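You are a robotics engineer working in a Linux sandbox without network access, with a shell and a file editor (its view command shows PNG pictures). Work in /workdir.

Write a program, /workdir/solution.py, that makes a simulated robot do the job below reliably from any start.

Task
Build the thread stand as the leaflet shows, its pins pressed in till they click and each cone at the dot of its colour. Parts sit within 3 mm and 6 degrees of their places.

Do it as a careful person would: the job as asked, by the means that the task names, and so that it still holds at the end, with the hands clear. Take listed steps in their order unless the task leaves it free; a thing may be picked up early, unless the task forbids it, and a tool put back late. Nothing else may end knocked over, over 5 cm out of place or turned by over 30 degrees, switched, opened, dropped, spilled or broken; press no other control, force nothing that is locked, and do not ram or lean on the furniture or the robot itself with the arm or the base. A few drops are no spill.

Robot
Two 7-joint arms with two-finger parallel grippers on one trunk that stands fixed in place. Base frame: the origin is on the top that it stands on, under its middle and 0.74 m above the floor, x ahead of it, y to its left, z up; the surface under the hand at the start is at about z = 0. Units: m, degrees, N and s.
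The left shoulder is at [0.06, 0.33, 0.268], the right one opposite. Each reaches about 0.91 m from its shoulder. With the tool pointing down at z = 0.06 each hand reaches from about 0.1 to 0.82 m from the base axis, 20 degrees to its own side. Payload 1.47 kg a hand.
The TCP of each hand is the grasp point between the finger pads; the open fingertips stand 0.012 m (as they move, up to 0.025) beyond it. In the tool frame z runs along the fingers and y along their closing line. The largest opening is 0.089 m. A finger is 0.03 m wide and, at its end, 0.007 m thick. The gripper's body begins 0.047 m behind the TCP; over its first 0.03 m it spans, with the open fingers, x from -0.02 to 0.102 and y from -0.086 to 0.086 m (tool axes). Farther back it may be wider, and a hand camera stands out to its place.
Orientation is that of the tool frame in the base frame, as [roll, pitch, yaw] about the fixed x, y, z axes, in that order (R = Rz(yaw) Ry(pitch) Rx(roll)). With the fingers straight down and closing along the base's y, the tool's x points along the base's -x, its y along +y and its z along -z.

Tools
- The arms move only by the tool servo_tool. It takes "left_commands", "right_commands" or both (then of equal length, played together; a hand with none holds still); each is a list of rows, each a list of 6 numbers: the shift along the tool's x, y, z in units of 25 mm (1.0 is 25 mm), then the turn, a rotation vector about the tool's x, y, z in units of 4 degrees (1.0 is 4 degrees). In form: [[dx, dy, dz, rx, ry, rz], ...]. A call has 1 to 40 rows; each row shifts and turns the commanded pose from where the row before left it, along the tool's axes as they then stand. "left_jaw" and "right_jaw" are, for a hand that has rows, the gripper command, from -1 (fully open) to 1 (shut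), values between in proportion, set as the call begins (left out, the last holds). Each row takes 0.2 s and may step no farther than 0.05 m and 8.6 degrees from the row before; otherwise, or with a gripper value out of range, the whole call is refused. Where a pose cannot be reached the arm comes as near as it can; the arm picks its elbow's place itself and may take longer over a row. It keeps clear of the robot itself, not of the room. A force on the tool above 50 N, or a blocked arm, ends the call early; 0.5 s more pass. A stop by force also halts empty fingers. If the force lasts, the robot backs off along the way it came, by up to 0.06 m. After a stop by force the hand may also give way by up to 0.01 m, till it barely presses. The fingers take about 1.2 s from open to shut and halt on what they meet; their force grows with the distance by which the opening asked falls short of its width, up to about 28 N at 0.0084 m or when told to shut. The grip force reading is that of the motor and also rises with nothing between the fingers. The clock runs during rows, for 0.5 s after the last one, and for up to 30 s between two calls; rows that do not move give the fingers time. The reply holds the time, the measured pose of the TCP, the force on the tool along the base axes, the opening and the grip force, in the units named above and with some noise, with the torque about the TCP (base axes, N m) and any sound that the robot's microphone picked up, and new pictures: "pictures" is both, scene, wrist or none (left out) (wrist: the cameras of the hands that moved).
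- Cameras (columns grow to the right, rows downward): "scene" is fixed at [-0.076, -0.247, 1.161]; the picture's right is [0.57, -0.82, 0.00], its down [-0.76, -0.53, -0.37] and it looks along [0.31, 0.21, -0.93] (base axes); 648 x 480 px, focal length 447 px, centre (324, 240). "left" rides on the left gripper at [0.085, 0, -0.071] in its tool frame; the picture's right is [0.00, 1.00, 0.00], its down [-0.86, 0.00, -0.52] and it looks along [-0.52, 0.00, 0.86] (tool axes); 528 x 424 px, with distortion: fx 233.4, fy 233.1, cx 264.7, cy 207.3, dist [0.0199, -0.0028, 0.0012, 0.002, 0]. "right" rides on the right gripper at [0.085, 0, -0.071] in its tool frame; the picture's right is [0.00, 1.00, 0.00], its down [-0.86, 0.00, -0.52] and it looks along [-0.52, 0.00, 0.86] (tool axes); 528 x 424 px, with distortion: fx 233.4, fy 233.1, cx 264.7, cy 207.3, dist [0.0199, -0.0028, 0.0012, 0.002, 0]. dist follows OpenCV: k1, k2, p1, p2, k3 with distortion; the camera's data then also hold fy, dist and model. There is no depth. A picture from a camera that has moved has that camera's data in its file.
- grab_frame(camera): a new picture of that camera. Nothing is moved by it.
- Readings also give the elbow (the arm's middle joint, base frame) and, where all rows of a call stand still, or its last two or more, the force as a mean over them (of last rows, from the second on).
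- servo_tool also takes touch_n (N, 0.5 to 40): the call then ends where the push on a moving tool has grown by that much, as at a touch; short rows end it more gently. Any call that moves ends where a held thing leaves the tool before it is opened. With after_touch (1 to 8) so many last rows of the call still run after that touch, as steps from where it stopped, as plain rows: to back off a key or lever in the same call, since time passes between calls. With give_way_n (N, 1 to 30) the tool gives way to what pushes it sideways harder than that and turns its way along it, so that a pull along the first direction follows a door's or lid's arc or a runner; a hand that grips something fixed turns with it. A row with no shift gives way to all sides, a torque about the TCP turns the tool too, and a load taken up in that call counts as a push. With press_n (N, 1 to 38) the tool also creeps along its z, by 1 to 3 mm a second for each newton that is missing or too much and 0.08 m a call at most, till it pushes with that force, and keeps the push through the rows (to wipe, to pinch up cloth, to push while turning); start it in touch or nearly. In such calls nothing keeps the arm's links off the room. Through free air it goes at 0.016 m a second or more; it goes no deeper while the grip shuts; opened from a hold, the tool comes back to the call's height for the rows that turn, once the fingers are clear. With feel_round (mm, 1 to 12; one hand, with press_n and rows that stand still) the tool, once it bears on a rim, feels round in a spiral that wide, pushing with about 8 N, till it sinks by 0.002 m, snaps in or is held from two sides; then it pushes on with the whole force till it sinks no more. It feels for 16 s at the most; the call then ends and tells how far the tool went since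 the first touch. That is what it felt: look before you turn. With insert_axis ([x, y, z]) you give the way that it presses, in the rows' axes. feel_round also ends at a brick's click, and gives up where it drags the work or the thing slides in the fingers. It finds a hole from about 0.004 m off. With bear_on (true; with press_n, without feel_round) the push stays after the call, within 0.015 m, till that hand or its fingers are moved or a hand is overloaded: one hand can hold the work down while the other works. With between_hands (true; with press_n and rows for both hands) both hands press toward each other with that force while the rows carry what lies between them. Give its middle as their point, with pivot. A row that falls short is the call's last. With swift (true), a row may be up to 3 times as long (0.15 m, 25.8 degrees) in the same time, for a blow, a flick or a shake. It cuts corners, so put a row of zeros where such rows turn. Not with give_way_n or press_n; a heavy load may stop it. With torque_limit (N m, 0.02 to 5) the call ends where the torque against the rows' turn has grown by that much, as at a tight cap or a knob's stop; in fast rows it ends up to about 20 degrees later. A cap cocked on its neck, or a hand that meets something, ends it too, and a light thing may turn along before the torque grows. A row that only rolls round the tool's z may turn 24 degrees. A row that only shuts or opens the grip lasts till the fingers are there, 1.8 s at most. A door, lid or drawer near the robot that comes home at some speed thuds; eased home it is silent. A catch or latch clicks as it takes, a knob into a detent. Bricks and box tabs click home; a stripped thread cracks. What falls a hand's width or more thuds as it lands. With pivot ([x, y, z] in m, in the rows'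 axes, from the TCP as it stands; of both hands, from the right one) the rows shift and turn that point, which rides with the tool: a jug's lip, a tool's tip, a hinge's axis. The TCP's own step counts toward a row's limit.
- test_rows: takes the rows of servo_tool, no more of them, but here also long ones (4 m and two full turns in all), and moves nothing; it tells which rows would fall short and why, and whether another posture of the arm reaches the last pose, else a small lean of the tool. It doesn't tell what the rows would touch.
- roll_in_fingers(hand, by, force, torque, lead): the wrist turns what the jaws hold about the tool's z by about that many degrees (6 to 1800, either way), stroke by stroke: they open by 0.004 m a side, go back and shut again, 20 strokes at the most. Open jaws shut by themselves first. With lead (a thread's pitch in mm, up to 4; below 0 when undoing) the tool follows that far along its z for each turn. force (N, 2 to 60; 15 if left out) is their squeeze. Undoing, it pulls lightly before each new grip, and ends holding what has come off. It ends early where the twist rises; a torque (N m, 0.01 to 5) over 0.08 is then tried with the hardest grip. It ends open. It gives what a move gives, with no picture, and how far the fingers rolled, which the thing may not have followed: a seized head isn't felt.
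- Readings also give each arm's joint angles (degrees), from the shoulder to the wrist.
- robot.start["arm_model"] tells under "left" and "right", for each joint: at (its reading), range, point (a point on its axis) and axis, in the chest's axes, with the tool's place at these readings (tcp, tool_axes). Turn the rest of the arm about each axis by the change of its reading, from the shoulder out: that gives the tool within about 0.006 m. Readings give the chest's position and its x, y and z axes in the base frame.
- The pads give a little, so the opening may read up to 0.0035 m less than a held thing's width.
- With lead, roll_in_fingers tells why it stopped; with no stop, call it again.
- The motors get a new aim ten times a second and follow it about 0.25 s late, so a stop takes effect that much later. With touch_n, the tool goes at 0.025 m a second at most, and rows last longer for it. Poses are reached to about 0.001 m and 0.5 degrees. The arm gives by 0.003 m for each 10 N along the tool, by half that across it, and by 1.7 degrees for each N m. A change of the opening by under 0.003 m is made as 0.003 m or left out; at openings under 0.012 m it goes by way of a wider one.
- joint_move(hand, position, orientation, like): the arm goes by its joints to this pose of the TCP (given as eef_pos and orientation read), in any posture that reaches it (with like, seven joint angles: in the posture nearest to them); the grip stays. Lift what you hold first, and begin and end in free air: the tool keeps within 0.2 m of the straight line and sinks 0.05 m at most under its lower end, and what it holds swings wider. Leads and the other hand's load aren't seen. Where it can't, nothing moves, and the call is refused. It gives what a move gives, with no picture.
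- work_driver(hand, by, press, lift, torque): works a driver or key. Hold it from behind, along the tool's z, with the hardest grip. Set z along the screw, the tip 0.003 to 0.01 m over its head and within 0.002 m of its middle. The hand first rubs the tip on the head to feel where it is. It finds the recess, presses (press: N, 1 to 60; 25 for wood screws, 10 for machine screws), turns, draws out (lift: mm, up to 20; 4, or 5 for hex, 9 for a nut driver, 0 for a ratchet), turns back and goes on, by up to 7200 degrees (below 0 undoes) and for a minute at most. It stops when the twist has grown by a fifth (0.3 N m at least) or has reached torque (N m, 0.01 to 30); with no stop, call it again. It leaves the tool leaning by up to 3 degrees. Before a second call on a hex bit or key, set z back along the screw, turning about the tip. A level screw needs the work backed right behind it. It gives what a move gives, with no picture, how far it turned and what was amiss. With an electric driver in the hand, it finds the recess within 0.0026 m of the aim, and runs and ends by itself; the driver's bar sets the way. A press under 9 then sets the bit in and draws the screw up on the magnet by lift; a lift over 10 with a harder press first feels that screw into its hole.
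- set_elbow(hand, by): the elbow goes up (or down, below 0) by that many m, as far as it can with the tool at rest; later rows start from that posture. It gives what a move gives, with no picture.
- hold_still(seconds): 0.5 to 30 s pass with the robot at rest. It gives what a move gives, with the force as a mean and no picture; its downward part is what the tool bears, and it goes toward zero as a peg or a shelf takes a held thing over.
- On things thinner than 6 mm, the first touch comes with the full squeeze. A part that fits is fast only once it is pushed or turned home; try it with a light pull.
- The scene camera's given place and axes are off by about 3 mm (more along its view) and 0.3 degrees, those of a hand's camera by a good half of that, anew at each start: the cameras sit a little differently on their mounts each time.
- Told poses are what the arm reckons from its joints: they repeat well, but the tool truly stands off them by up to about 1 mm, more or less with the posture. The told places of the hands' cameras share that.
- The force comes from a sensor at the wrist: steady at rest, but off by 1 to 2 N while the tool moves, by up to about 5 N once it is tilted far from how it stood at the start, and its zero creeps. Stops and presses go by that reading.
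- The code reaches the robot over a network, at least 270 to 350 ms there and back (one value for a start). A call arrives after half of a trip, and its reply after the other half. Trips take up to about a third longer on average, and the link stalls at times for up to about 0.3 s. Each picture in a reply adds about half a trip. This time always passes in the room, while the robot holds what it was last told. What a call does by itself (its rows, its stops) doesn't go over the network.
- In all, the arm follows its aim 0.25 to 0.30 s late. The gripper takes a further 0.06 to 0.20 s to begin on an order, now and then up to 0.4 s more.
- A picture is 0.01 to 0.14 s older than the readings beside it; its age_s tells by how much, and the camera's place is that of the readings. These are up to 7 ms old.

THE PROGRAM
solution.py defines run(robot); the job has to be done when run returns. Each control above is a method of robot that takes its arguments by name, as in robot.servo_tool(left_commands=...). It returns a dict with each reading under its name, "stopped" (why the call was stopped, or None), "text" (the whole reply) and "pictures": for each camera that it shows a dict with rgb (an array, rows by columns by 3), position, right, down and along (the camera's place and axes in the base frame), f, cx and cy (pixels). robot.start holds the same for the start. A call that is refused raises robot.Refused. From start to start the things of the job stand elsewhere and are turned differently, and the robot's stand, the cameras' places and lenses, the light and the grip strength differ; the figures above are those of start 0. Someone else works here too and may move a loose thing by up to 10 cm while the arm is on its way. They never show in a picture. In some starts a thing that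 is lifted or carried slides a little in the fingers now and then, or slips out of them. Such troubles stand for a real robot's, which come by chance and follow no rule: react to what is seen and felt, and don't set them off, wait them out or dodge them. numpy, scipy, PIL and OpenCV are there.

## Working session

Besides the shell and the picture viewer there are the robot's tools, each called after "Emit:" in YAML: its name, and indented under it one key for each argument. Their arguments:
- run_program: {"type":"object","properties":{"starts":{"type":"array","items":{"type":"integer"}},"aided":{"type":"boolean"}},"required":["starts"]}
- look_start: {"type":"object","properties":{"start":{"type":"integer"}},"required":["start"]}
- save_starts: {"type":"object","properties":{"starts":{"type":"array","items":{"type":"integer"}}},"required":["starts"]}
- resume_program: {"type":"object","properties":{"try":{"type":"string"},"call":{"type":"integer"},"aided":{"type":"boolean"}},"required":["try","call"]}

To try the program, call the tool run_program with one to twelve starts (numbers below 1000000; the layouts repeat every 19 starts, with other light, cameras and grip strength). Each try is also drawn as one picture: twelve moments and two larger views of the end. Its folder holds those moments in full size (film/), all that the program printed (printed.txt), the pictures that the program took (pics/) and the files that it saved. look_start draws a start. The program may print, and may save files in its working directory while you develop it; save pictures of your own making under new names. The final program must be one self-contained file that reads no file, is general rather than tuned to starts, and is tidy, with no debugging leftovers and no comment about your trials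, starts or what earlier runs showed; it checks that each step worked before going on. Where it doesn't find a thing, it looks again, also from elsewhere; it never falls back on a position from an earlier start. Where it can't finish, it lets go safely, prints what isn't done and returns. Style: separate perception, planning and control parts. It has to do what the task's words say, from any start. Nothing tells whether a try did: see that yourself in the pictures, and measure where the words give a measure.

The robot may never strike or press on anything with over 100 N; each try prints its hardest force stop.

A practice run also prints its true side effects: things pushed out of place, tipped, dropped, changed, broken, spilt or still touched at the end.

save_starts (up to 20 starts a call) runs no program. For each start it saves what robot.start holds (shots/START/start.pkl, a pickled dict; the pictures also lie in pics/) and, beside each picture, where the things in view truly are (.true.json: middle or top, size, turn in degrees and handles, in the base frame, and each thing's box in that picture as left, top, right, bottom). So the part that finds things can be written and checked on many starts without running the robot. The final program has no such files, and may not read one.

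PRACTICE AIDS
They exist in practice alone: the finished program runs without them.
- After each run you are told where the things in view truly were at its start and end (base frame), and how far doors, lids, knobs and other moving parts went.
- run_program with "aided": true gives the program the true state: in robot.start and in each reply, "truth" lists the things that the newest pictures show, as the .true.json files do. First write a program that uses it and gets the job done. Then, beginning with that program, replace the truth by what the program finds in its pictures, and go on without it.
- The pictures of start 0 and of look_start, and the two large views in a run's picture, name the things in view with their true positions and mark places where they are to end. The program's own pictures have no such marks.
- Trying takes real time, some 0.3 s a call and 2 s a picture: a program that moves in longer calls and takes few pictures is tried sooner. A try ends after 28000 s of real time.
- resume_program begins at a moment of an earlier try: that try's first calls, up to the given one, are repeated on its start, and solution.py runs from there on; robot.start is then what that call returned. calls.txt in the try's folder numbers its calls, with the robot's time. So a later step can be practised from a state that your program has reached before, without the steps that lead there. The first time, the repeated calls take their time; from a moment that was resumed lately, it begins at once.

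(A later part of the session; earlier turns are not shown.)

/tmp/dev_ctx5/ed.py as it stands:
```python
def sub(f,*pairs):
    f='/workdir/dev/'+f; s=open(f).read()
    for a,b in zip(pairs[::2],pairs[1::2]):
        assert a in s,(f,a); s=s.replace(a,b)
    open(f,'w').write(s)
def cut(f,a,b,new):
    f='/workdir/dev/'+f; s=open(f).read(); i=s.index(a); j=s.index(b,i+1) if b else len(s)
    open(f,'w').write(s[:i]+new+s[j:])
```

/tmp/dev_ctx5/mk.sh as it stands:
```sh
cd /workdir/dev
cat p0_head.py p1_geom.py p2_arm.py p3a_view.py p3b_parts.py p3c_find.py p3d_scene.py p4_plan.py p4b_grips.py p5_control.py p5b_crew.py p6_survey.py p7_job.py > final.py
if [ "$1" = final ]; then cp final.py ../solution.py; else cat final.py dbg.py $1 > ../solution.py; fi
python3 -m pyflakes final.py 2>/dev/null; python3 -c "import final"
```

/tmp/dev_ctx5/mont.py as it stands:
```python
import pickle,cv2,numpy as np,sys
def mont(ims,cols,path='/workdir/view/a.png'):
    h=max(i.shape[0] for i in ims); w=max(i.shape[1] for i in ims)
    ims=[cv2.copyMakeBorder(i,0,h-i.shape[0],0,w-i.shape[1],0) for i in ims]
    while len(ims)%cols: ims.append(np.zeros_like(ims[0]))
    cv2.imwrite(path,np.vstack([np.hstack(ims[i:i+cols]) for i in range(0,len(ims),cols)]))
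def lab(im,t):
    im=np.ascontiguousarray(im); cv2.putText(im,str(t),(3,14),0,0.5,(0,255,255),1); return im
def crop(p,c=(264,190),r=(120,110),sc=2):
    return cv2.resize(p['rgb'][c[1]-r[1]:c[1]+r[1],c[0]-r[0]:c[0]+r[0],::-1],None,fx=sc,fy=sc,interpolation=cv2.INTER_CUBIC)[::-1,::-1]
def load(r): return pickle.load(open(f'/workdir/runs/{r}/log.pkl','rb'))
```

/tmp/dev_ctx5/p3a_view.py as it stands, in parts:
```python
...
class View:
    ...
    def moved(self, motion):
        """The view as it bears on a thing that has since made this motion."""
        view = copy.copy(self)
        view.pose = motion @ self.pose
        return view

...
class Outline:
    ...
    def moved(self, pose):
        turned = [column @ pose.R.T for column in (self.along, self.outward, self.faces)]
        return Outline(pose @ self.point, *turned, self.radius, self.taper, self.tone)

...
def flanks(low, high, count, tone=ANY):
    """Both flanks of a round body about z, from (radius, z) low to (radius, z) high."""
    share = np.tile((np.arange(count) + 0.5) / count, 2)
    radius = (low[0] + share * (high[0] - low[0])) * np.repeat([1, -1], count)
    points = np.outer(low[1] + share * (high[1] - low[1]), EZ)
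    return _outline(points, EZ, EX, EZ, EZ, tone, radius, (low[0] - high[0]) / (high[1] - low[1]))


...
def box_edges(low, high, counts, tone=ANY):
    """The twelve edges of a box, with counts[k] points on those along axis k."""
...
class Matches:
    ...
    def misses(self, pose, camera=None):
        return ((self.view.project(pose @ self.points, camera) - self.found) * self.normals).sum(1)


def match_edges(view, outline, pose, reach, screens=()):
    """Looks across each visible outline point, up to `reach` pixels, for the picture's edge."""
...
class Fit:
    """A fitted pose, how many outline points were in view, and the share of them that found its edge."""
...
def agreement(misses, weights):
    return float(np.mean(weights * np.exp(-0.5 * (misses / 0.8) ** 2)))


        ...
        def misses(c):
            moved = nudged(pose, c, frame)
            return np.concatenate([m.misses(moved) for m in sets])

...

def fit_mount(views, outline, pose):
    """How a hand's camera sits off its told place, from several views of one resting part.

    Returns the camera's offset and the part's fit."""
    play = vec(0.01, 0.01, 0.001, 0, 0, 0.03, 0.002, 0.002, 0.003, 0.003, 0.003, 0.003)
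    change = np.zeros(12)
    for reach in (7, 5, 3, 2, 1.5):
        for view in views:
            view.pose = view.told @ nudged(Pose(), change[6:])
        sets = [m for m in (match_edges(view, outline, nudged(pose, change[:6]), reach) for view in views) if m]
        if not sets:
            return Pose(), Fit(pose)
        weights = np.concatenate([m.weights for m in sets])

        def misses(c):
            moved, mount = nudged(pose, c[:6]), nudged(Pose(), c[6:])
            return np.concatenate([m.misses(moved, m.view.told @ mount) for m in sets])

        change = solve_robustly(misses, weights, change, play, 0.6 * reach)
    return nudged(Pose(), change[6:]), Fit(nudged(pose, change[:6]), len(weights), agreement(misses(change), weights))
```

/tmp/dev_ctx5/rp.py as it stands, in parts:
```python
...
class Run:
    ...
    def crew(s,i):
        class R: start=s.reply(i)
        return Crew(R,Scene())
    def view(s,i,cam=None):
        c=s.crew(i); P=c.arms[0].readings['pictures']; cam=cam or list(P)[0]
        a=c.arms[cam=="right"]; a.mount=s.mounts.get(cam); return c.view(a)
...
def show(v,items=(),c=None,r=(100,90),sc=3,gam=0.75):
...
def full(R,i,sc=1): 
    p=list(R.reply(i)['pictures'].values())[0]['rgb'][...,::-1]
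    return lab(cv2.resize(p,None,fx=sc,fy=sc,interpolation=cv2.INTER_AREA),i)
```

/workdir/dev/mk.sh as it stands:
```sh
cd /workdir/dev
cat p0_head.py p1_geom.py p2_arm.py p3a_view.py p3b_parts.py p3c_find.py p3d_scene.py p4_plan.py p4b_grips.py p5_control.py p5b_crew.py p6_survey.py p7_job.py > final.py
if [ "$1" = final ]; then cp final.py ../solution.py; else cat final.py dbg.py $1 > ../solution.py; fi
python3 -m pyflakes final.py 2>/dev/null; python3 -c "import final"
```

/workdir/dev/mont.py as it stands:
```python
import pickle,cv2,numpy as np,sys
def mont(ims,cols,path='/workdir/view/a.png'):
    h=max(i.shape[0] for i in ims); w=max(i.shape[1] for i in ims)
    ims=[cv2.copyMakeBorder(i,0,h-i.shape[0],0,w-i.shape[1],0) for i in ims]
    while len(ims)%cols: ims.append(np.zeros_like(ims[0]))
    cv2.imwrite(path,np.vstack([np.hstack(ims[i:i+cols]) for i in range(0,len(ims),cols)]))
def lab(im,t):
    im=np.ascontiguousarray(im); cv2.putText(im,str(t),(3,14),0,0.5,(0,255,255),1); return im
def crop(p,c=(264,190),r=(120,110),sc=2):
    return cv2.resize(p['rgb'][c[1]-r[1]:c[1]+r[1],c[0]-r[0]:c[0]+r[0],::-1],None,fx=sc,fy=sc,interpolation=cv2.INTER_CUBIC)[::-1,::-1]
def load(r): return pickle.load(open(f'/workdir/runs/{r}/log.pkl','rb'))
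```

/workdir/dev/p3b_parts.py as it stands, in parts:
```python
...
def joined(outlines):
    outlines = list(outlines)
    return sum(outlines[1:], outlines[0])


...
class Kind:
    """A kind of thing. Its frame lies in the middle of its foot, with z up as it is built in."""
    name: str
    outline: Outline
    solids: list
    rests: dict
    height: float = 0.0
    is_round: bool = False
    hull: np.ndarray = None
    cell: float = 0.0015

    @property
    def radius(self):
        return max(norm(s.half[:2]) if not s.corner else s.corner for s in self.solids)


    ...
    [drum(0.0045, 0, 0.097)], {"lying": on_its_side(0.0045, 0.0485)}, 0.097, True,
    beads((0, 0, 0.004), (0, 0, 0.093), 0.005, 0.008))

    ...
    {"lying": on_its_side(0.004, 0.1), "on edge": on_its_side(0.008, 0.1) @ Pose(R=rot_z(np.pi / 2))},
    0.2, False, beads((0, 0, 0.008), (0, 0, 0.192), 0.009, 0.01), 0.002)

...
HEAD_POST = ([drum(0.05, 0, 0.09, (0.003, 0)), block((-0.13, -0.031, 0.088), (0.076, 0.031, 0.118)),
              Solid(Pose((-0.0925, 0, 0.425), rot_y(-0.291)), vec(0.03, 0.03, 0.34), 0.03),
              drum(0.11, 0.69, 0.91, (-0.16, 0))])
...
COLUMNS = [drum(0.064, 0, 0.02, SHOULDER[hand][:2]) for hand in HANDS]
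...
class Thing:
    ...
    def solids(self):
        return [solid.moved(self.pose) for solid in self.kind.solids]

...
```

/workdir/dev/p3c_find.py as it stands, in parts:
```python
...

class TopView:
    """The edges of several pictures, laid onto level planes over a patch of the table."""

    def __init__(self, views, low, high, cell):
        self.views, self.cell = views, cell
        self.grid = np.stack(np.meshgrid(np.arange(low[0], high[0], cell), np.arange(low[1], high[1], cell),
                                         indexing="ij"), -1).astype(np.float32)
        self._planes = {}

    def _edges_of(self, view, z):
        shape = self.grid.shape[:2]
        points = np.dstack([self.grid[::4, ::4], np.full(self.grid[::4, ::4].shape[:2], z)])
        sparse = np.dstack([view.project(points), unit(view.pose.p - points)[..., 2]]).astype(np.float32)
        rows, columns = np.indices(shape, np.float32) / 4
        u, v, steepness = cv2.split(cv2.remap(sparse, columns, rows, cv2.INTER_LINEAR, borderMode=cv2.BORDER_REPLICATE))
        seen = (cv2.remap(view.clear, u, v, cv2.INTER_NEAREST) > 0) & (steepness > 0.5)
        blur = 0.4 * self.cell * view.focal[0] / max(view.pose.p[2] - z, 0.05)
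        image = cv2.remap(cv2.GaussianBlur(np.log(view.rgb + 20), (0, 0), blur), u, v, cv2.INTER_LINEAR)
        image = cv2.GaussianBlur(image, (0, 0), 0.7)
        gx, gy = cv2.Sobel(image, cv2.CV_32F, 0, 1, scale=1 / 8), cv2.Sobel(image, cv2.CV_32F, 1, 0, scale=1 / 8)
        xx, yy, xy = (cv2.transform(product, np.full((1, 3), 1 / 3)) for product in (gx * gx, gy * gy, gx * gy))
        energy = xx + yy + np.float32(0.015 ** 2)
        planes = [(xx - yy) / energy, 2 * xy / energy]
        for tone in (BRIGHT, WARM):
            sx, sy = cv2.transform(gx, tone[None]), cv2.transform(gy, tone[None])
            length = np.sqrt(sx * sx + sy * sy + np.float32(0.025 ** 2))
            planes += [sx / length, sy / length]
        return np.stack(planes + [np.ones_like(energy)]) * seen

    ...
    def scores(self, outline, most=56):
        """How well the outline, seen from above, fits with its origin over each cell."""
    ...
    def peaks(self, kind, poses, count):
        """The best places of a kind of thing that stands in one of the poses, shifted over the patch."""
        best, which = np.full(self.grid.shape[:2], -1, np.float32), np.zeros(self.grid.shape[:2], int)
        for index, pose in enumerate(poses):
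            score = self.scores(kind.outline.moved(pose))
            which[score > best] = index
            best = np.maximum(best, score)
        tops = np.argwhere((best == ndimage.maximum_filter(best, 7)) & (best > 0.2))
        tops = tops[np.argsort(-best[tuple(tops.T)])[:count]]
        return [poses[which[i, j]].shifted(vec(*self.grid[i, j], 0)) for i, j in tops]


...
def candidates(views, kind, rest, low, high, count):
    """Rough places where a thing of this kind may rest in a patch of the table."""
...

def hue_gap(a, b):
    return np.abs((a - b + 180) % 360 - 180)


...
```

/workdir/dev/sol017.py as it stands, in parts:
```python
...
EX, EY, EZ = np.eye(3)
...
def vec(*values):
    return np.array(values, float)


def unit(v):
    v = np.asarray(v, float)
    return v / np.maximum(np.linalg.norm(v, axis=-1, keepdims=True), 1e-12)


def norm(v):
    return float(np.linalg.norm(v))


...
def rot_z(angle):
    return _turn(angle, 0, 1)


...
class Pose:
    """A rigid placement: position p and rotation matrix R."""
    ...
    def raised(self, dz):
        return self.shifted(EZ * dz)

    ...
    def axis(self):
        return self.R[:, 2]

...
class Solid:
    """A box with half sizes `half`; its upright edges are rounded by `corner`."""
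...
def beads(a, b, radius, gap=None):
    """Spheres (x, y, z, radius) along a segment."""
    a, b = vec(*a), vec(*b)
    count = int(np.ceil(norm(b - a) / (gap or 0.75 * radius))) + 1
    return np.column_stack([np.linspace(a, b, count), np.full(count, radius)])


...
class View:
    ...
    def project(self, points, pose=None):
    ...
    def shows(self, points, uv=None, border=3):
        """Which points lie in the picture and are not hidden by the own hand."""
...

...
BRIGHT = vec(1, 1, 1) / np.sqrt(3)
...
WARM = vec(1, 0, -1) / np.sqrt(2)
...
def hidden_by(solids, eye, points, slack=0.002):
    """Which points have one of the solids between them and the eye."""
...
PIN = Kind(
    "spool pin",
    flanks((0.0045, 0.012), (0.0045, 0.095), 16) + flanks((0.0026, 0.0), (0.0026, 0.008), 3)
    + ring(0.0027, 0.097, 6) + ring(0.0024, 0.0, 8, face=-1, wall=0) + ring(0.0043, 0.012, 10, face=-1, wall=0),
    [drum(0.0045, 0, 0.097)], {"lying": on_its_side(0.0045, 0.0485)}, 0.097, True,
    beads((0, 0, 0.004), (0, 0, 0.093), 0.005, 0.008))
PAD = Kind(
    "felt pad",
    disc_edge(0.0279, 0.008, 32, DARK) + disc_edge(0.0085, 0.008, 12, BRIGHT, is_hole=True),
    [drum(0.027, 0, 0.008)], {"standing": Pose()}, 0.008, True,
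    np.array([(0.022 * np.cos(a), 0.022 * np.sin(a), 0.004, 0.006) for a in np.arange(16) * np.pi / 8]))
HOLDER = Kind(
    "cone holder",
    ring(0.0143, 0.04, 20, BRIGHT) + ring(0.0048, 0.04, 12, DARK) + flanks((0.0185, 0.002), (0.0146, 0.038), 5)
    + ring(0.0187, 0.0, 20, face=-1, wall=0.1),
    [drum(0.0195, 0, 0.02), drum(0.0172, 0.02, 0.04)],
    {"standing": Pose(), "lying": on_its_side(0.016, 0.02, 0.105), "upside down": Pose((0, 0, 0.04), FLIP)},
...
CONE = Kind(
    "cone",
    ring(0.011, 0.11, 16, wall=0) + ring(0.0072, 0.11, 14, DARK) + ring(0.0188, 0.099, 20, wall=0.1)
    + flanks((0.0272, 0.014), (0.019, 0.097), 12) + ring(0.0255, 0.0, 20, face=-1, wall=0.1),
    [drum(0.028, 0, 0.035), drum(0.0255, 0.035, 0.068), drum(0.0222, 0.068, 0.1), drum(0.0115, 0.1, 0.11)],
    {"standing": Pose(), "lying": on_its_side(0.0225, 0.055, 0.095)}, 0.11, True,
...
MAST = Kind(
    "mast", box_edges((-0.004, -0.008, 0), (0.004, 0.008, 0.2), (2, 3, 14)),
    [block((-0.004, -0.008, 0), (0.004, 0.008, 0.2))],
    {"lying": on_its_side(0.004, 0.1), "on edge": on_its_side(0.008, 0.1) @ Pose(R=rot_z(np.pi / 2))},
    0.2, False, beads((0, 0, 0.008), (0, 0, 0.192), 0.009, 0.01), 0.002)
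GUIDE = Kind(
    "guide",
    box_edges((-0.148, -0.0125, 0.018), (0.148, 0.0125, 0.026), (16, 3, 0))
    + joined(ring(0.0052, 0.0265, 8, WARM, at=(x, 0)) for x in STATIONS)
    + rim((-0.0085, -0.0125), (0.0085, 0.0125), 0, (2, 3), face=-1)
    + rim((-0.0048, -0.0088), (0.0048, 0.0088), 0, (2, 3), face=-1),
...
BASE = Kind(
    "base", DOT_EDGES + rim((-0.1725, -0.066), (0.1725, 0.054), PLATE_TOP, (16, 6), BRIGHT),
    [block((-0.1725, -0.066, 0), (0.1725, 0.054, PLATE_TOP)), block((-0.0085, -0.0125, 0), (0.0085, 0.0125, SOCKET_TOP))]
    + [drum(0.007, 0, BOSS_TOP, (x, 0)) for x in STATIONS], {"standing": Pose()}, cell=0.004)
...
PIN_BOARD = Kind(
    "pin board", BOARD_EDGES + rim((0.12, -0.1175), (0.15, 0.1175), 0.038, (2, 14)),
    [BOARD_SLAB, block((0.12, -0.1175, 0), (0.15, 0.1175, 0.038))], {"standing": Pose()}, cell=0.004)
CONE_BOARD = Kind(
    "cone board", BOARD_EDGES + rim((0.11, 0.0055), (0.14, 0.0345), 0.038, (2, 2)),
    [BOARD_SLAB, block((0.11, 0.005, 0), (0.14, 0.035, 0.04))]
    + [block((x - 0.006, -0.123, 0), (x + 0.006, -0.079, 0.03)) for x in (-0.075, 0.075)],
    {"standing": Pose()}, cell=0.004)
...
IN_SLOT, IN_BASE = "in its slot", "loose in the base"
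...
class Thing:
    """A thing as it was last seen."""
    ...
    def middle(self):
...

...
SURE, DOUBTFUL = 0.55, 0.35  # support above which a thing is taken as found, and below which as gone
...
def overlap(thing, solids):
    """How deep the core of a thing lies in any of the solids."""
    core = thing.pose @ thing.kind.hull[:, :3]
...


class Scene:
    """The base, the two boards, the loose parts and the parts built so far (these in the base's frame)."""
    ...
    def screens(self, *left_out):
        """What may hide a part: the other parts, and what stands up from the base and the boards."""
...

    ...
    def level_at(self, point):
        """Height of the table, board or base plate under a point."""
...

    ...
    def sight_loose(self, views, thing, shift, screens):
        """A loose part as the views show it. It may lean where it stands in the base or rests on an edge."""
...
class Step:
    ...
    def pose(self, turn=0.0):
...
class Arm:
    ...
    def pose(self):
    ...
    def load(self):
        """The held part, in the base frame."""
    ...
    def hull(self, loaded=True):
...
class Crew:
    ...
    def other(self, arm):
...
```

```bash
cd /workdir/dev; cat > cs.py <<'E'
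from rp import *
KINDS={k.name:k for k in (PIN,PAD,HOLDER,CONE,MAST,GUIDE,BASE,PIN_BOARD,CONE_BOARD)}
def th(d): return Thing(KINDS[d['kind']],Pose(d['p'],d['R']),d['rest'],d['support'],100,d['hue'])
def scene_of(st,s=None):
    s=s or Scene(); s.fixtures={t.kind:t for t in map(th,st['fixtures'])}; s.loose=list(map(th,st['loose'])); s.built=list(map(th,st['built'])); s.dot_hues=st['hues']
    s.furniture=[Solid(Pose(p,R),h,c) for p,R,h,c in st['furniture']][:4]
    for p,R,h,c in st['furniture'][4:]:
        if abs(h[2]-.0485)<1e-4 and R[2,2]>.99: s.loose.append(Thing(PIN,Pose(p-vec(0,0,.0485)),IN_SLOT,1.,100))
    return s
_runs={}
def run_of(name): 
    if name not in _runs: _runs[name]=Run(name)
    return _runs[name]
def views_of(name,e):
    V=[]
    for i,hand,p,R,tint in e['views']:
        c=run_of(name).crew(i); a=c.arms[hand=='right']; a.mount=Pose(p,R); a.tint=tint; V.append(c.view(a))
    return V
def cases(what,pat='*'):
    return [(os.path.basename(f)[:-4],e) for f in sorted(glob.glob(f'/workdir/cases/{pat}.pkl')) for e in pickle.load(open(f,'rb')) if e['what']==what]
def cheat_of(e):
    T=[d for d in e['after']['loose'] if d['kind']==e['kind'] and d['support']==.8]
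    return th(T[-1]) if T else None
E
cd /workdir; dev/py <<'E'
from cs import *
ims=[]
for name in sorted({n for n,e in cases('spot')}):
    R=run_of(name)
    for i,c in re.findall(r'#(\d+) sight spool pin/ly \[([^\]]*)\]',R.text)[1::2][:3]:
        c=np.array(c.split(),float)/1e3; v=R.view(int(i)); ims.append(lab(show(v,c=c,r=(75,75),sc=2,gam=.8)[::2,::2].repeat(1,0) if 0 else show(v,c=c,r=(66,66),sc=2),f'{name[-2:]} {i}'))
print(len(ims)); mont(ims[:18],6)
E
```

```text
15
```

View /workdir/view/a.png

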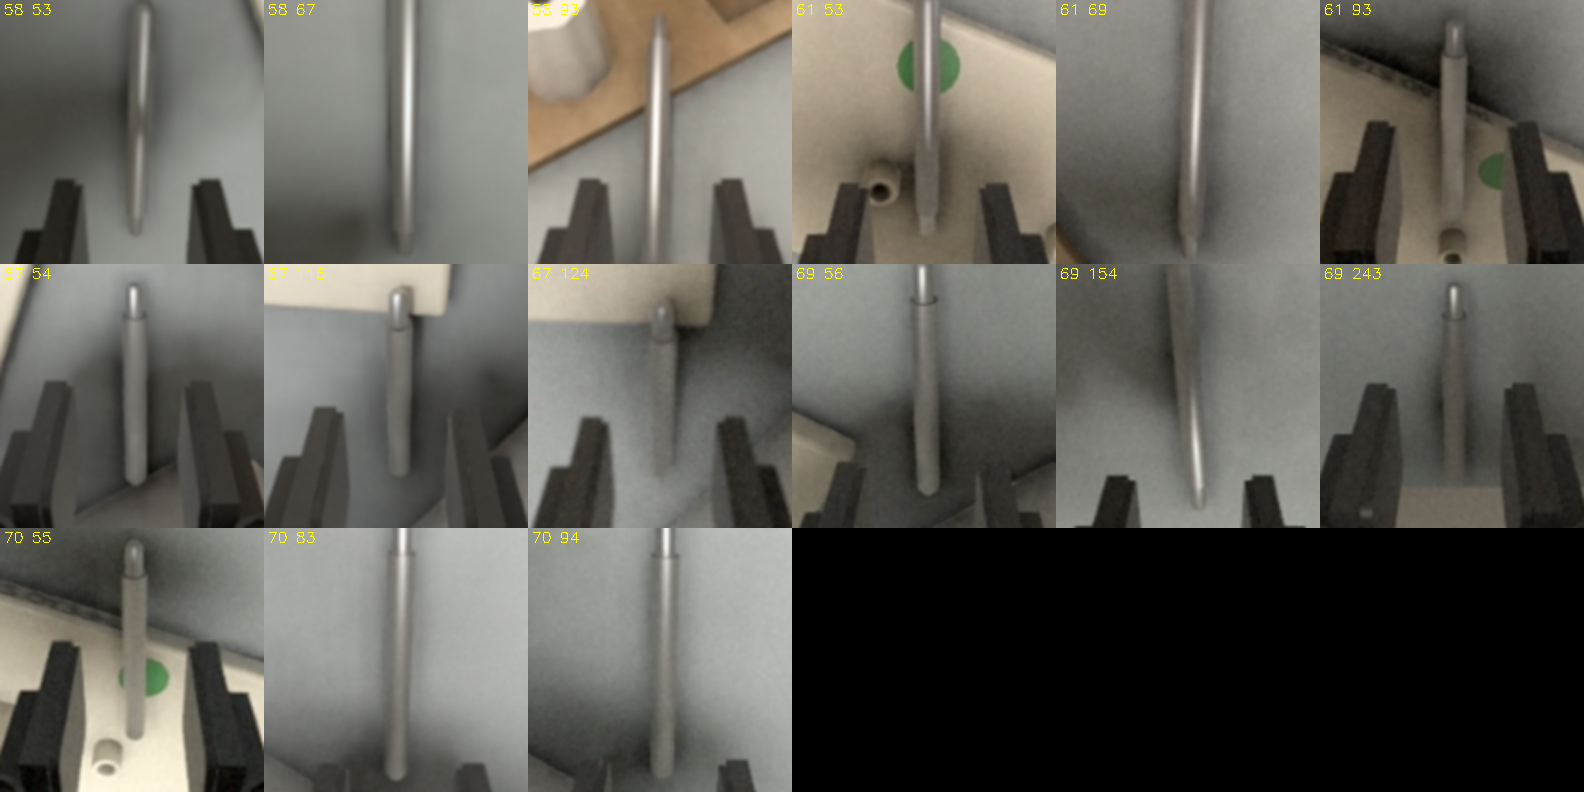

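```bash
cd /workdir/dev; python3 - <<'E'
from ed import *
sub('p3b_parts.py','''    """A kind of thing. Its frame lies in the middle of its foot, with z up as it is built in."""''',
'''    """A kind of thing. Its frame lies in the middle of its foot, with z up as it is built in.

    `beyond` continues a rod's edges past its ends: an edge that runs on there belongs to something else."""''',
'''    cell: float = 0.0015

''','''    cell: float = 0.0015
    beyond: Outline = None

''',
'''    beads((0, 0, 0.004), (0, 0, 0.093), 0.005, 0.008))''','''    beads((0, 0, 0.004), (0, 0, 0.093), 0.005, 0.008),
    beyond=joined(flanks((0.0045, z), (0.0045, z + 0.024), 4) for z in (-0.028, 0.101)))''',
'''beads((0, 0, 0.008), (0, 0, 0.192), 0.009, 0.01), 0.002)''','''beads((0, 0, 0.008), (0, 0, 0.192), 0.009, 0.01), 0.002,
    joined(box_edges((-0.004, -0.008, z), (0.004, 0.008, z + 0.032), (0, 0, 3)) for z in (-0.038, 0.206)))''')
sub('p3c_find.py','''            score = self.scores(kind.outline.moved(pose))
''','''            score = self.scores(kind.outline.moved(pose))
            if kind.beyond:
                score -= RUN_ON * np.maximum(self.scores(kind.beyond.moved(pose)), 0)
''','''

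class TopView:''','''
RUN_ON = 0.6  # how much edges that run on past a rod's ends count against it


class TopView:''')
sub('p3a_view.py','''def fit_mount(''','''def support_of(views, outline, pose, screens=()):
    """How many points of an outline the views show, and the share of them that lie on an edge."""
    sets = [m for m in (match_edges(view, outline, pose, 1.5, screens) for view in views) if m]
    if not sets:
        return Fit(pose)
    weights = np.concatenate([m.weights for m in sets])
    return Fit(pose, len(weights), agreement(np.concatenate([m.misses(pose) for m in sets]), weights))


def fit_mount(''')
E
sh mk.sh final; cat > evr.py <<'E'
from cs import *
import sys
C=[(n,e) for n,e in cases('spot') if e['kind'] in ('spool pin','mast')]
pos=[(n,e) for n,e in C if cheat_of(e)]; neg=[(n,e) for n,e in C if not cheat_of(e)]
def go(n,e):
    s=scene_of(e['before']); V=views_of(n,e); k=KINDS[e['kind']]; c=e['c']; T=cheat_of(e); out=[]
    scr=s.screens(*[t for t in s.loose if t.support<SURE])+s.furniture[2:]
    for rest in k.rests:
        for rank,t in enumerate(candidates(V,k,rest,c[:2]-.2,c[:2]+.2,8)):
            t.pose=t.pose.raised(s.level_at(t.middle)); t=s.sight_loose(V,t,2*k.cell,scr); b=support_of(V,k.beyond,t.pose,scr)
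            if t.seen>=.25*len(k.outline) and overlap(t,s.furniture+HEAD_POST+COLUMNS+s.solids())<0:
                out.append((bool(T and norm(t.middle-T.middle)<.012),rank,t,b.support))
    return out
if __name__=='__main__':
    part=int(sys.argv[1]); res=[]
    for j,(n,e) in enumerate(pos+neg[::4]):
        if j%2==part:
            t0=time.process_time(); o=go(n,e); res.append((n,e['i'],e['kind'],bool(cheat_of(e)),[(g,r,t.support,t.seen,b,t.middle,t.rest) for g,r,t,b in o],time.process_time()-t0))
    pickle.dump(res,open(f'/tmp/evr{part}.pkl','wb'))
E
time (python3 evr.py 0 & python3 evr.py 1; wait); cat > evr2.py <<'E'
import pickle,numpy as np
res=sorted(pickle.load(open('/tmp/evr0.pkl','rb'))+pickle.load(open('/tmp/evr1.pkl','rb')),key=lambda r:(r[2],not r[3],r[0],r[1]))
J={}
for n,i,k,p,o,t in res:
    g=max([x for x in o if x[0]],key=lambda x:x[2]-.6*x[4],default=None); j=max([x for x in o if not x[0]],key=lambda x:x[2]-.6*x[4],default=None)
    f=lambda x: f'r{x[1]} s{x[2]:.2f}/{x[3]} b{x[4]:.2f}' if x else '-'
    if p: print(n[-2:],i,k[-4:],f(g),'| junk',f(j),f'{t:.0f}s')
    elif j: J.setdefault(k,[]).append(f'{n[-2:]}/{i}:{j[2]:.2f}-{j[4]:.2f}')
print(J)
E
python3 evr2.py
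```

```text
57 341 mast - | junk r2 s0.56/97 b0.28 2s
58 444 mast - | junk r0 s0.42/83 b0.00 2s
58 469 mast r0 s0.71/91 b0.10 | junk r5 s0.50/77 b0.09 3s
60 417 mast r0 s0.80/84 b0.19 | junk r3 s0.60/89 b0.33 2s
61 746 mast r0 s0.85/86 b0.03 | junk r1 s0.42/97 b0.04 3s
63 570 mast - | junk r1 s0.58/109 b0.21 2s
64 363 mast r0 s0.74/89 b0.12 | junk r4 s0.51/103 b0.21 2s
64 390 mast r1 s0.77/93 b0.11 | junk r2 s0.63/102 b0.11 2s
66 892 mast - | junk r1 s0.31/105 b0.01 1s
67 499 mast r1 s0.76/69 b0.03 | junk r0 s0.63/70 b0.05 2s
67 524 mast - | junk r0 s0.69/73 b0.16 3s
69 791 mast r3 s0.79/94 b0.37 | junk r4 s0.71/100 b0.32 2s
69 814 mast r6 s0.69/79 b0.09 | junk r0 s0.43/77 b0.11 2s
70 669 mast - | junk r2 s0.82/68 b0.29 1s
70 705 mast r0 s0.77/98 b0.07 | junk r7 s0.61/104 b0.28 1s
57 48  pin r3 s0.63/76 b0.36 | junk r4 s0.51/104 b0.35 1s
58 50  pin r3 s0.68/102 b0.01 | junk r7 s0.93/26 b0.41 0s
58 64  pin r0 s0.67/47 b0.00 | junk r4 s0.55/47 b0.13 0s
58 87  pin r0 s0.60/100 b0.03 | junk r1 s0.63/92 b0.29 1s
60 51  pin - | junk r4 s0.51/44 b0.14 1s
61 50  pin r1 s0.72/93 b0.04 | junk r3 s0.66/104 b0.12 1s
61 66  pin r4 s0.49/103 b0.10 | junk r1 s0.61/110 b0.22 2s
61 90  pin r0 s0.60/100 b0.18 | junk r5 s0.59/79 b0.23 2s
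61 115  pin r1 s0.68/84 b0.19 | junk r4 s0.44/56 b0.17 0s
61 143  pin r0 s0.55/99 b0.12 | junk r4 s0.60/96 b0.10 1s
61 252  pin r0 s0.69/67 b0.10 | junk r1 s0.65/61 b0.23 0s
61 305  pin r5 s0.67/76 b0.05 | junk r7 s0.39/82 b0.04 1s
63 48  pin r5 s0.80/102 b0.25 | junk r1 s0.52/94 b0.18 1s
64 50  pin - | junk r3 s0.48/98 b0.20 1s
67 50  pin r5 s0.51/93 b0.26 | junk r0 s0.55/92 b0.21 1s
67 112  pin - | junk r0 s0.67/94 b0.15 1s
67 159  pin r2 s0.61/100 b0.09 | junk r7 s0.56/81 b0.18 1s
69 51  pin r3 s0.54/99 b0.04 | junk r6 s0.60/93 b0.19 1s
69 151  pin r6 s0.62/102 b0.22 | junk r2 s0.63/30 b0.24 1s
69 240  pin r2 s0.65/106 b0.31 | junk r5 s0.52/71 b0.17 1s
69 267  pin r5 s0.76/80 b0.08 | junk r6 s0.64/92 b0.19 1s
69 292  pin - | junk r3 s0.69/87 b0.42 1s
69 378  pin r0 s0.89/47 b0.04 | junk r3 s0.51/105 b0.22 1s
70 52  pin r0 s0.63/102 b0.05 | junk r3 s0.48/48 b0.09 1s
70 79  pin r0 s0.68/80 b0.22 | junk r3 s0.66/56 b0.20 1s
70 118  pin - | junk r4 s0.54/92 b0.16 1s
{'mast': ['60/413:0.52-0.17', '63/562:0.82-0.13', '66/749:0.43-0.24', '66/765:0.60-0.05', '66/782:0.55-0.04', '66/798:0.58-0.02', '66/812:0.79-0.17', '66/828:0.49-0.10', '66/842:0.62-0.02', '66/859:0.54-0.06', '66/875:0.52-0.25', '70/665:0.61-0.23'], 'spool pin': ['61/185:0.70-0.13', '61/201:0.67-0.17', '61/215:0.66-0.14', '61/231:0.48-0.11', '61/248:0.63-0.23', '61/285:0.62-0.09', '61/301:0.86-0.05', '66/53:0.75-0.30', '66/69:0.75-0.46', '66/85:0.66-0.26', '66/103:0.42-0.17', '66/117:0.45-0.09', '66/133:0.44-0.14', '66/148:0.97-0.41', '66/173:0.61-0.29', '66/189:0.56-0.19', '66/207:0.54-0.15', '66/225:0.55-0.10', '66/239:0.80-0.35', '66/251:0.59-0.11', '66/265:0.63-0.23', '66/282:0.61-0.20', '66/301:0.49-0.18', '66/316:0.38-0.07', '66/330:0.45-0.18', '66/346:0.91-0.27', '67/74:0.61-0.28', '67/92:0.66-0.06', '67/108:0.64-0.37',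 '69/70:0.73-0.24', '69/86:0.54-0.07', '69/105:0.65-0.22', '69/127:0.61-0.12', '69/143:0.50-0.16', '69/175:0.77-0.22', '69/192:0.67-0.08', '69/208:0.38-0.14', '69/226:0.63-0.23', '69/315:0.88-0.01', '69/332:0.65-0.03', '69/348:0.71-0.11', '69/366:0.77-0.05']}
real	0m59.999s
user	1m51.727s
sys	0m2.163s
```

```bash
cd /workdir; dev/py <<'E'
from evr import *
def strip(v,t,L=.085,W=.02,cell=.0007):
    ax=t.pose.axis; side=unit(np.cross(EZ,ax)); a=np.arange(-L,L,cell); w=np.arange(-W,W,cell)
    P=t.middle+w[:,None,None]*side+a[None,:,None]*ax; uv=v.project(P).astype(np.float32)
    im=cv2.remap(v.rgb,uv[...,0],uv[...,1],cv2.INTER_CUBIC)[...,::-1]
    return np.ascontiguousarray((255*(np.clip(im,0,255)/255)**.8).astype(np.uint8))
P=[(n,e) for n,e in pos if e['kind']=='spool pin']
ims=[]
for n,e in P:
    V=views_of(n,e); T=cheat_of(e); ims.append(lab(np.vstack([strip(v,T) for v in (V*2)[:2]]),f'{n[-2:]} {e["i"]}'))
ims=[cv2.copyMakeBorder(i,0,4,0,4,0) for i in ims[:24]]
while len(ims)%6: ims.append(ims[0]*0)
for key in ('61/185','61/201','61/301','66/53','66/85','66/148','66/239','66/346','67/92','69/70','69/175','69/192','69/315','69/332','69/348','69/366','61/215','61/285'):
    n,e=[(n,e) for n,e in neg if f'{n[-2:]}/{e["i"]}'==key][0]; V=views_of(n,e)
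    t=max([x for x in go(n,e)],key=lambda x:x[2].support-.6*x[3])[2]
    ims.append(cv2.copyMakeBorder(lab(np.vstack([strip(v,t) for v in (V*2)[:2]]),f'J{key} {t.middle[0]:.2f},{t.middle[1]:.2f} n{t.seen}'),0,4,0,4,0))
mont(ims,6)
E
```

```text
(no output)
```

View /workdir/view/a.png

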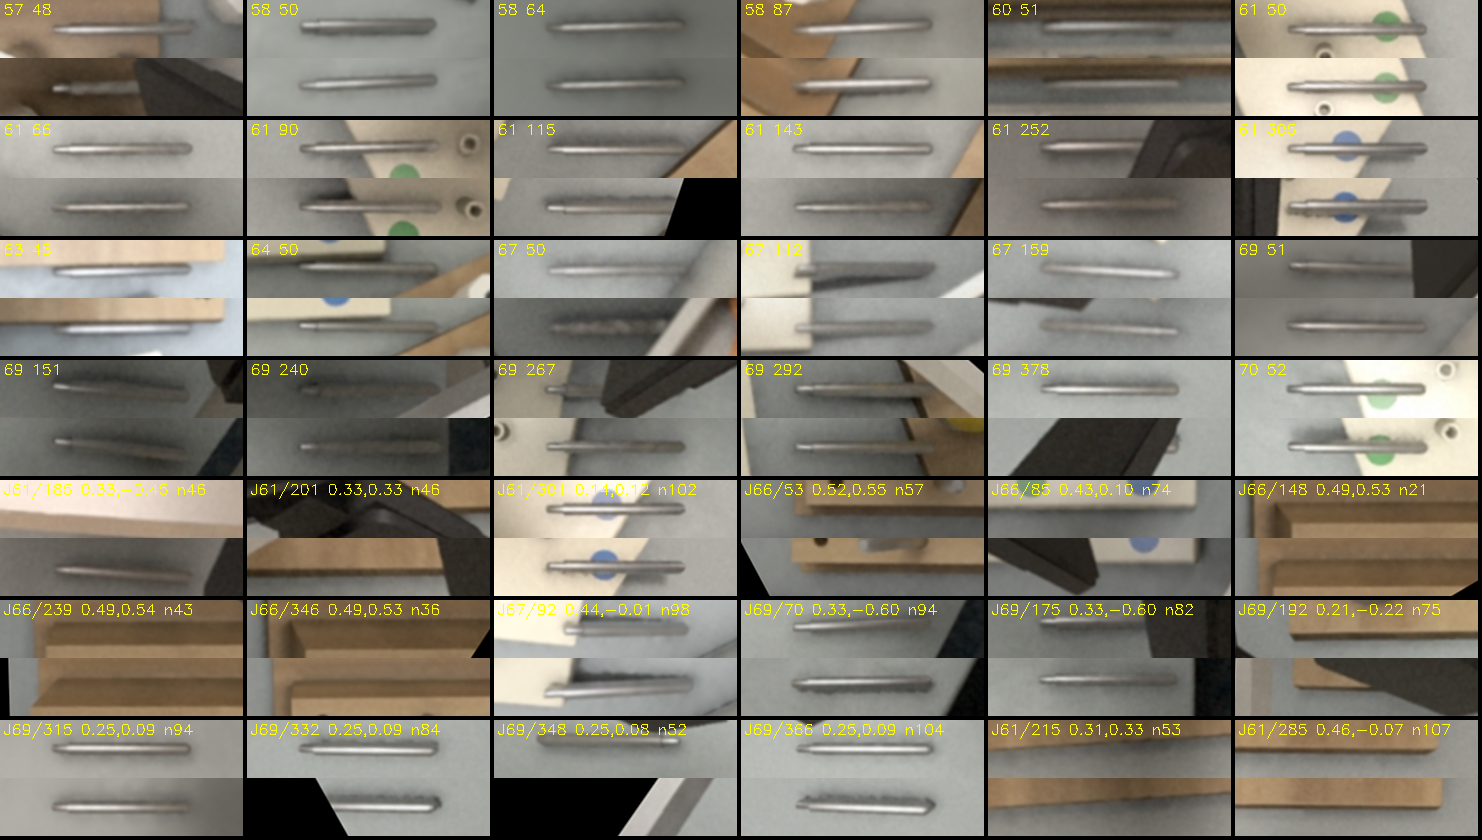

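```bash
cd /workdir/dev; cat > evr.py <<'E'
from cs import *
import sys
C=[(n,e) for n,e in cases('spot') if e['kind'] in ('spool pin','mast')]
def label(n,e):
    """true rod of this episode: next cheat before the next close_on"""
    ends=[int(x) for x in re.findall(r'#(\d+) (?:close_on|feel_to)',run_of(n).text)]; end=min([x for x in ends if x>e['i']]+[10**6])
    for m,f in C:
        if m==n and f['kind']==e['kind'] and e['i']<=f['i']<end and cheat_of(f): return cheat_of(f)
def strip(v,t,L=.085,W=.02,cell=.0007):
    ax=t.pose.axis; side=unit(np.cross(EZ,ax)); a=np.arange(-L,L,cell); w=np.arange(-W,W,cell)
    P=t.middle+w[:,None,None]*side+a[None,:,None]*ax; uv=v.project(P).astype(np.float32)
    im=cv2.remap(v.rgb,uv[...,0],uv[...,1],cv2.INTER_CUBIC)[...,::-1]
    return np.ascontiguousarray((255*(np.clip(im,0,255)/255)**.8).astype(np.uint8))
E
cd ..; dev/py <<'E'
from evr import *
ims=[]
for n,e in C:
    if e['kind']=='mast' and cheat_of(e):
        V=views_of(n,e); T=cheat_of(e); ims.append(cv2.copyMakeBorder(lab(np.vstack([strip(v,T,.14,.028,.0009) for v in (V*2)[:2]]),f'{n[-2:]} {e["i"]} {T.rest[:2]}'),0,4,0,4,0))
mont(ims,5)
E
```

```text
(no output)
```

View /workdir/view/a.png

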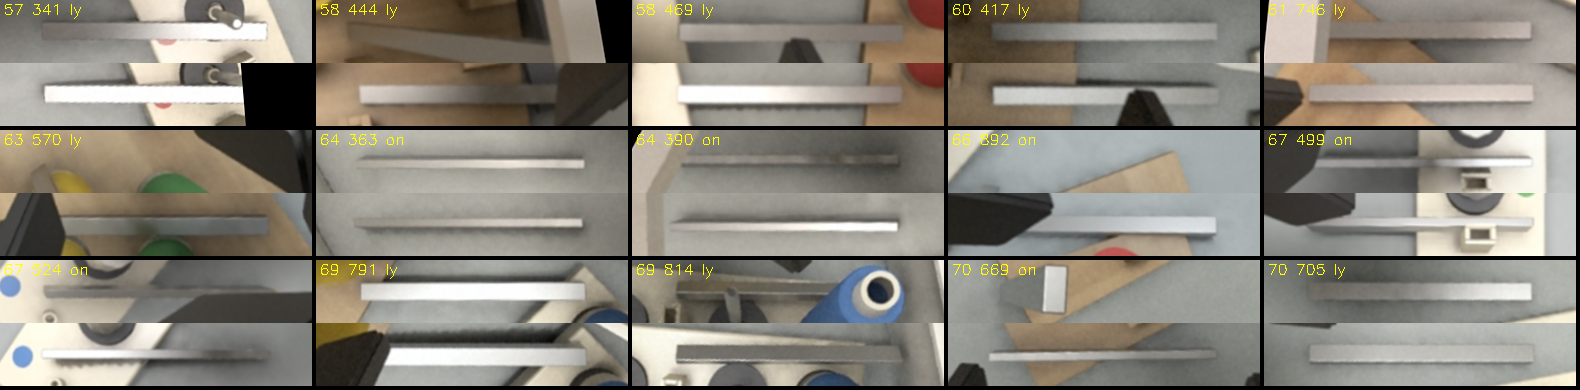

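```bash
cd /workdir/dev; python3 - <<'E'
from ed import *
cut('p3c_find.py','    def _edges_of','        gx, gy = cv2.Sobel','''    def image_of(self, view, z):
        """A view's logarithmic colours on the plane at a height, and which cells it shows."""
        points = np.dstack([self.grid[::4, ::4], np.full(self.grid[::4, ::4].shape[:2], z)])
        sparse = np.dstack([view.project(points), unit(view.pose.p - points)[..., 2]]).astype(np.float32)
        rows, columns = np.indices(self.grid.shape[:2], np.float32) / 4
        u, v, steepness = cv2.split(cv2.remap(sparse, columns, rows, cv2.INTER_LINEAR, borderMode=cv2.BORDER_REPLICATE))
        seen = (cv2.remap(view.clear, u, v, cv2.INTER_NEAREST) > 0) & (steepness > 0.5)
        blur = 0.4 * self.cell * view.focal[0] / max(view.pose.p[2] - z, 0.05)
        return cv2.remap(cv2.GaussianBlur(np.log(view.rgb + 20), (0, 0), blur), u, v, cv2.INTER_LINEAR), seen

    def _edges_of(self, view, z):
        image, seen = self.image_of(view, z)
        image = cv2.GaussianBlur(image, (0, 0), 0.7)
''')
sub('p3c_find.py','''def hue_gap(''','''def shine_of(image):
    """How well a pin along the rows fits at each cell (1 mm): a grey shine between two dark rims, that ends with it."""
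    image = cv2.blur(image, (7, 1))
    bright, warm = (cv2.transform(image, tone[None]) for tone in (BRIGHT, WARM))
    rims = np.maximum(np.roll(bright, 4, 0), np.roll(bright, -4, 0))
    shine = np.clip((bright - rims) / 0.1, 0, 1) * (warm < 0.17)
    ends = cv2.blur(shine, (21, 1))
    return cv2.blur(shine, (81, 1)) - RUN_ON * np.maximum(np.roll(ends, 63, 1), np.roll(ends, -63, 1))


def lying_pins(view, centre, radius, count):
    """Rough places of pins that lie around a point, with their shine as their support."""
    top = TopView([view], centre[:2] - radius - 0.06, centre[:2] + radius + 0.06, 0.001)
    image, seen = top.image_of(view, 0.009)
    image = (image - np.float32(np.log(view.tint))) * seen[..., None]
    middle = (np.array(image.shape[1::-1]) - 1) / 2
    found = []
    for turn in range(0, 180, 3):
        matrix = cv2.getRotationMatrix2D(middle.tolist(), turn, 1)
        score = shine_of(cv2.warpAffine(image, matrix, image.shape[1::-1]))
        for row, column in np.argwhere((score == cv2.dilate(score, np.ones((7, 61)))) & (score > 0.25)):
            y, x = cv2.invertAffineTransform(matrix) @ vec(column, row, 1) * 0.001 + top.grid[0, 0, ::-1]
            pose = Pose((x, y, 0.0045), rot_z(np.radians(90 - turn))) @ PIN.rests["lying"]
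            found.append(Thing(PIN, pose, "lying", float(score[row, column])))
    best = []
    for thing in sorted(found, key=lambda thing: -thing.support):
        if len(best) < count and all(norm(thing.middle - other.middle) > 0.025 for other in best):
            best.append(thing)
    return best


def hue_gap(''')
E
sh mk.sh final; cat > evp.py <<'E'
from evr import *
P=[(n,e,label(n,e)) for n,e in C if e['kind']=='spool pin']; part=int(sys.argv[1]); res=[]
for j,(n,e,T) in enumerate(P):
    if j%2!=part or not (T and norm((T.middle-e['c'])[:2])<.2 or j%5==0): continue
    s=scene_of(e['before']); scr=s.screens(*[t for t in s.loose if t.support<SURE])+s.furniture[2:]
    for v in views_of(n,e):
        t0=time.process_time(); F=lying_pins(v,e['c'],.2,8); dt=time.process_time()-t0
        F=[t for t in F if hidden_by(scr,v.pose.p,t.pose@PIN.hull[:,:3]).mean()<.6]
        vis=0
        if T:
            H=T.pose@PIN.hull[:,:3]; vis=(v.shows(H)&~hidden_by(scr,v.pose.p,H)).mean()*(unit(v.pose.p-T.middle)[2]>.5)*(norm((T.middle-e['c'])[:2])<.2)
        ok=lambda t: T and norm(v.project(t.middle)-v.project(T.middle))<16 and abs(t.pose.axis@T.pose.axis)>.95
        res.append((n[-2:],e['i'],vis,max([t.support for t in F if ok(t)],default=0),max([(t.support,tuple(t.middle[:2].round(2))) for t in F if not ok(t)],default=(0,0)),dt))
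pickle.dump(res,open(f'/tmp/evp{part}.pkl','wb'))
E
cat > evp2.py <<'E'
import pickle,numpy as np
res=sorted(pickle.load(open('/tmp/evp0.pkl','rb'))+pickle.load(open('/tmp/evp1.pkl','rb')))
t=np.array([r[3] for r in res if r[2]>.85]); j=np.array([r[4][0] for r in res])
print('true',len(t),np.percentile(t,[5,10,25,50,75]).round(2),'junk',len(j),np.percentile(j,[25,50,75,90,97,100]).round(2),'t',np.mean([r[5] for r in res]))
print('weak',[(r[0],r[1],round(r[3],2)) for r in res if r[2]>.85 and r[3]<.45]); print('junk',[(r[0],r[1],round(r[4][0],2),*map(float,r[4][1])) for r in res if r[4][0]>.62][:25])
E
(python3 evp.py 0 & python3 evp.py 1; wait); python3 evp2.py
```

```text
true 95 [0.   0.   0.76 0.94 1.  ] junk 165 [0.81 0.96 1.   1.   1.   1.  ] t 0.622995225387879
weak [('58', 50, 0), ('61', 181, 0), ('64', 50, 0), ('67', 74, 0), ('67', 78, 0), ('67', 78, 0), ('67', 92, 0), ('67', 108, 0), ('67', 112, 0), ('69', 74, 0), ('69', 78, 0), ('69', 340, 0), ('70', 79, 0)]
junk [('57', 48, 0.99, 0.5, 0.58), ('57', 48, 0.96, 0.48, 0.06), ('58', 50, 1.0, 0.55, 0.13), ('58', 64, 1.0, 0.07, 0.52), ('58', 87, 0.76, 0.12, 0.09), ('58', 87, 0.99, 0.47, 0.24), ('60', 51, 0.98, 0.4, -0.0), ('60', 51, 1.0, 0.47, 0.0), ('61', 50, 0.79, -0.04, 0.03), ('61', 66, 0.85, 0.57, 0.4), ('61', 66, 1.0, 0.56, 0.48), ('61', 90, 0.96, 0.5, 0.0), ('61', 90, 0.96, -0.02, 0.01), ('61', 115, 0.77, 0.02, 0.28), ('61', 115, 1.0, 0.5, 0.21), ('61', 143, 0.86, 0.07, 0.19), ('61', 143, 0.89, 0.57, 0.4), ('61', 173, 1.0, 0.5, -0.7), ('61', 173, 1.0, 0.29, -0.34), ('61', 177, 1.0, 0.19, -0.23), ('61', 177, 0.92, 0.44, -0.56), ('61', 181, 1.0, 0.58, -0.72), ('61', 181, 1.0, 0.58, -0.72), ('61', 185, 1.0, 0.57, -0.18), ('61', 185, 1.0, 0.57, -0.18)]
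```

```bash
cd /workdir/dev; python3 - <<'E'
from ed import *
sub('p3c_find.py','''    bright, warm = (cv2.transform(image, tone[None]) for tone in (BRIGHT, WARM))
    rims = np.maximum(np.roll(bright, 4, 0), np.roll(bright, -4, 0))
    shine = np.clip((bright - rims) / 0.1, 0, 1) * (warm < 0.17)
''','''    bright, warm, is_seen = image[..., 0], image[..., 1], image[..., 2] > 0.99
    rims = np.where(is_seen, bright, np.float32(99))
    shine = np.clip((bright - np.maximum(np.roll(rims, 4, 0), np.roll(rims, -4, 0))) / 0.1, 0, 1)
    shine *= is_seen & (warm < 0.17)
''','''    image = (image - np.float32(np.log(view.tint))) * seen[..., None]
''','''    image = np.dstack([(image - np.log(view.tint)) @ np.column_stack([BRIGHT, WARM]), seen]).astype(np.float32)
''','def lying_pins(view, centre, radius, count):','def lying_pins(view, centre, radius):','if len(best) < count and all(','if all(')
sub('evp.py',"e['c'],.2,8)","e['c'],.2)","F=[t for t in F if hidden_by(scr,v.pose.p,t.pose@PIN.hull[:,:3]).mean()<.6]","F=[t for t in F if norm((t.middle-e['c'])[:2],np.inf)<.21 and hidden_by(scr,v.pose.p,t.pose@PIN.hull[:,:3]).mean()<.6 and overlap(t,s.furniture+HEAD_POST+COLUMNS)<0]")
E
sh mk.sh final; (python3 evp.py 0 & python3 evp.py 1; wait); python3 evp2.py
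```

```text
true 95 [0.   0.   0.76 0.94 1.  ] junk 165 [0.81 0.96 1.   1.   1.   1.  ] t 0.622995225387879
weak [('58', 50, 0), ('61', 181, 0), ('64', 50, 0), ('67', 74, 0), ('67', 78, 0), ('67', 78, 0), ('67', 92, 0), ('67', 108, 0), ('67', 112, 0), ('69', 74, 0), ('69', 78, 0), ('69', 340, 0), ('70', 79, 0)]
junk [('57', 48, 0.99, 0.5, 0.58), ('57', 48, 0.96, 0.48, 0.06), ('58', 50, 1.0, 0.55, 0.13), ('58', 64, 1.0, 0.07, 0.52), ('58', 87, 0.76, 0.12, 0.09), ('58', 87, 0.99, 0.47, 0.24), ('60', 51, 0.98, 0.4, -0.0), ('60', 51, 1.0, 0.47, 0.0), ('61', 50, 0.79, -0.04, 0.03), ('61', 66, 0.85, 0.57, 0.4), ('61', 66, 1.0, 0.56, 0.48), ('61', 90, 0.96, 0.5, 0.0), ('61', 90, 0.96, -0.02, 0.01), ('61', 115, 0.77, 0.02, 0.28), ('61', 115, 1.0, 0.5, 0.21), ('61', 143, 0.86, 0.07, 0.19), ('61', 143, 0.89, 0.57, 0.4), ('61', 173, 1.0, 0.5, -0.7), ('61', 173, 1.0, 0.29, -0.34), ('61', 177, 1.0, 0.19, -0.23), ('61', 177, 0.92, 0.44, -0.56), ('61', 181, 1.0, 0.58, -0.72), ('61', 181, 1.0, 0.58, -0.72), ('61', 185, 1.0, 0.57, -0.18), ('61', 185, 1.0, 0.57, -0.18)]Traceback (most recent call last):
  File "/workdir/dev/evp.py", line 8, in <module>
    F=[t for t in F if norm((t.middle-e['c'])[:2],np.inf)<.21 and hidden_by(scr,v.pose.p,t.pose@PIN.hull[:,:3]).mean()<.6 and overlap(t,s.furniture+HEAD_POST+COLUMNS)<0]
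                       ~~~~^^^^^^^^^^^^^^^^^^^^^^^^^^^^^^
TypeError: norm() takes 1 positional argument but 2 were given
Traceback (most recent call last):
  File "/workdir/dev/evp.py", line 8, in <module>
    F=[t for t in F if norm((t.middle-e['c'])[:2],np.inf)<.21 and hidden_by(scr,v.pose.p,t.pose@PIN.hull[:,:3]).mean()<.6 and overlap(t,s.furniture+HEAD_POST+COLUMNS)<0]
                       ~~~~^^^^^^^^^^^^^^^^^^^^^^^^^^^^^^
TypeError: norm() takes 1 positional argument but 2 were given
```

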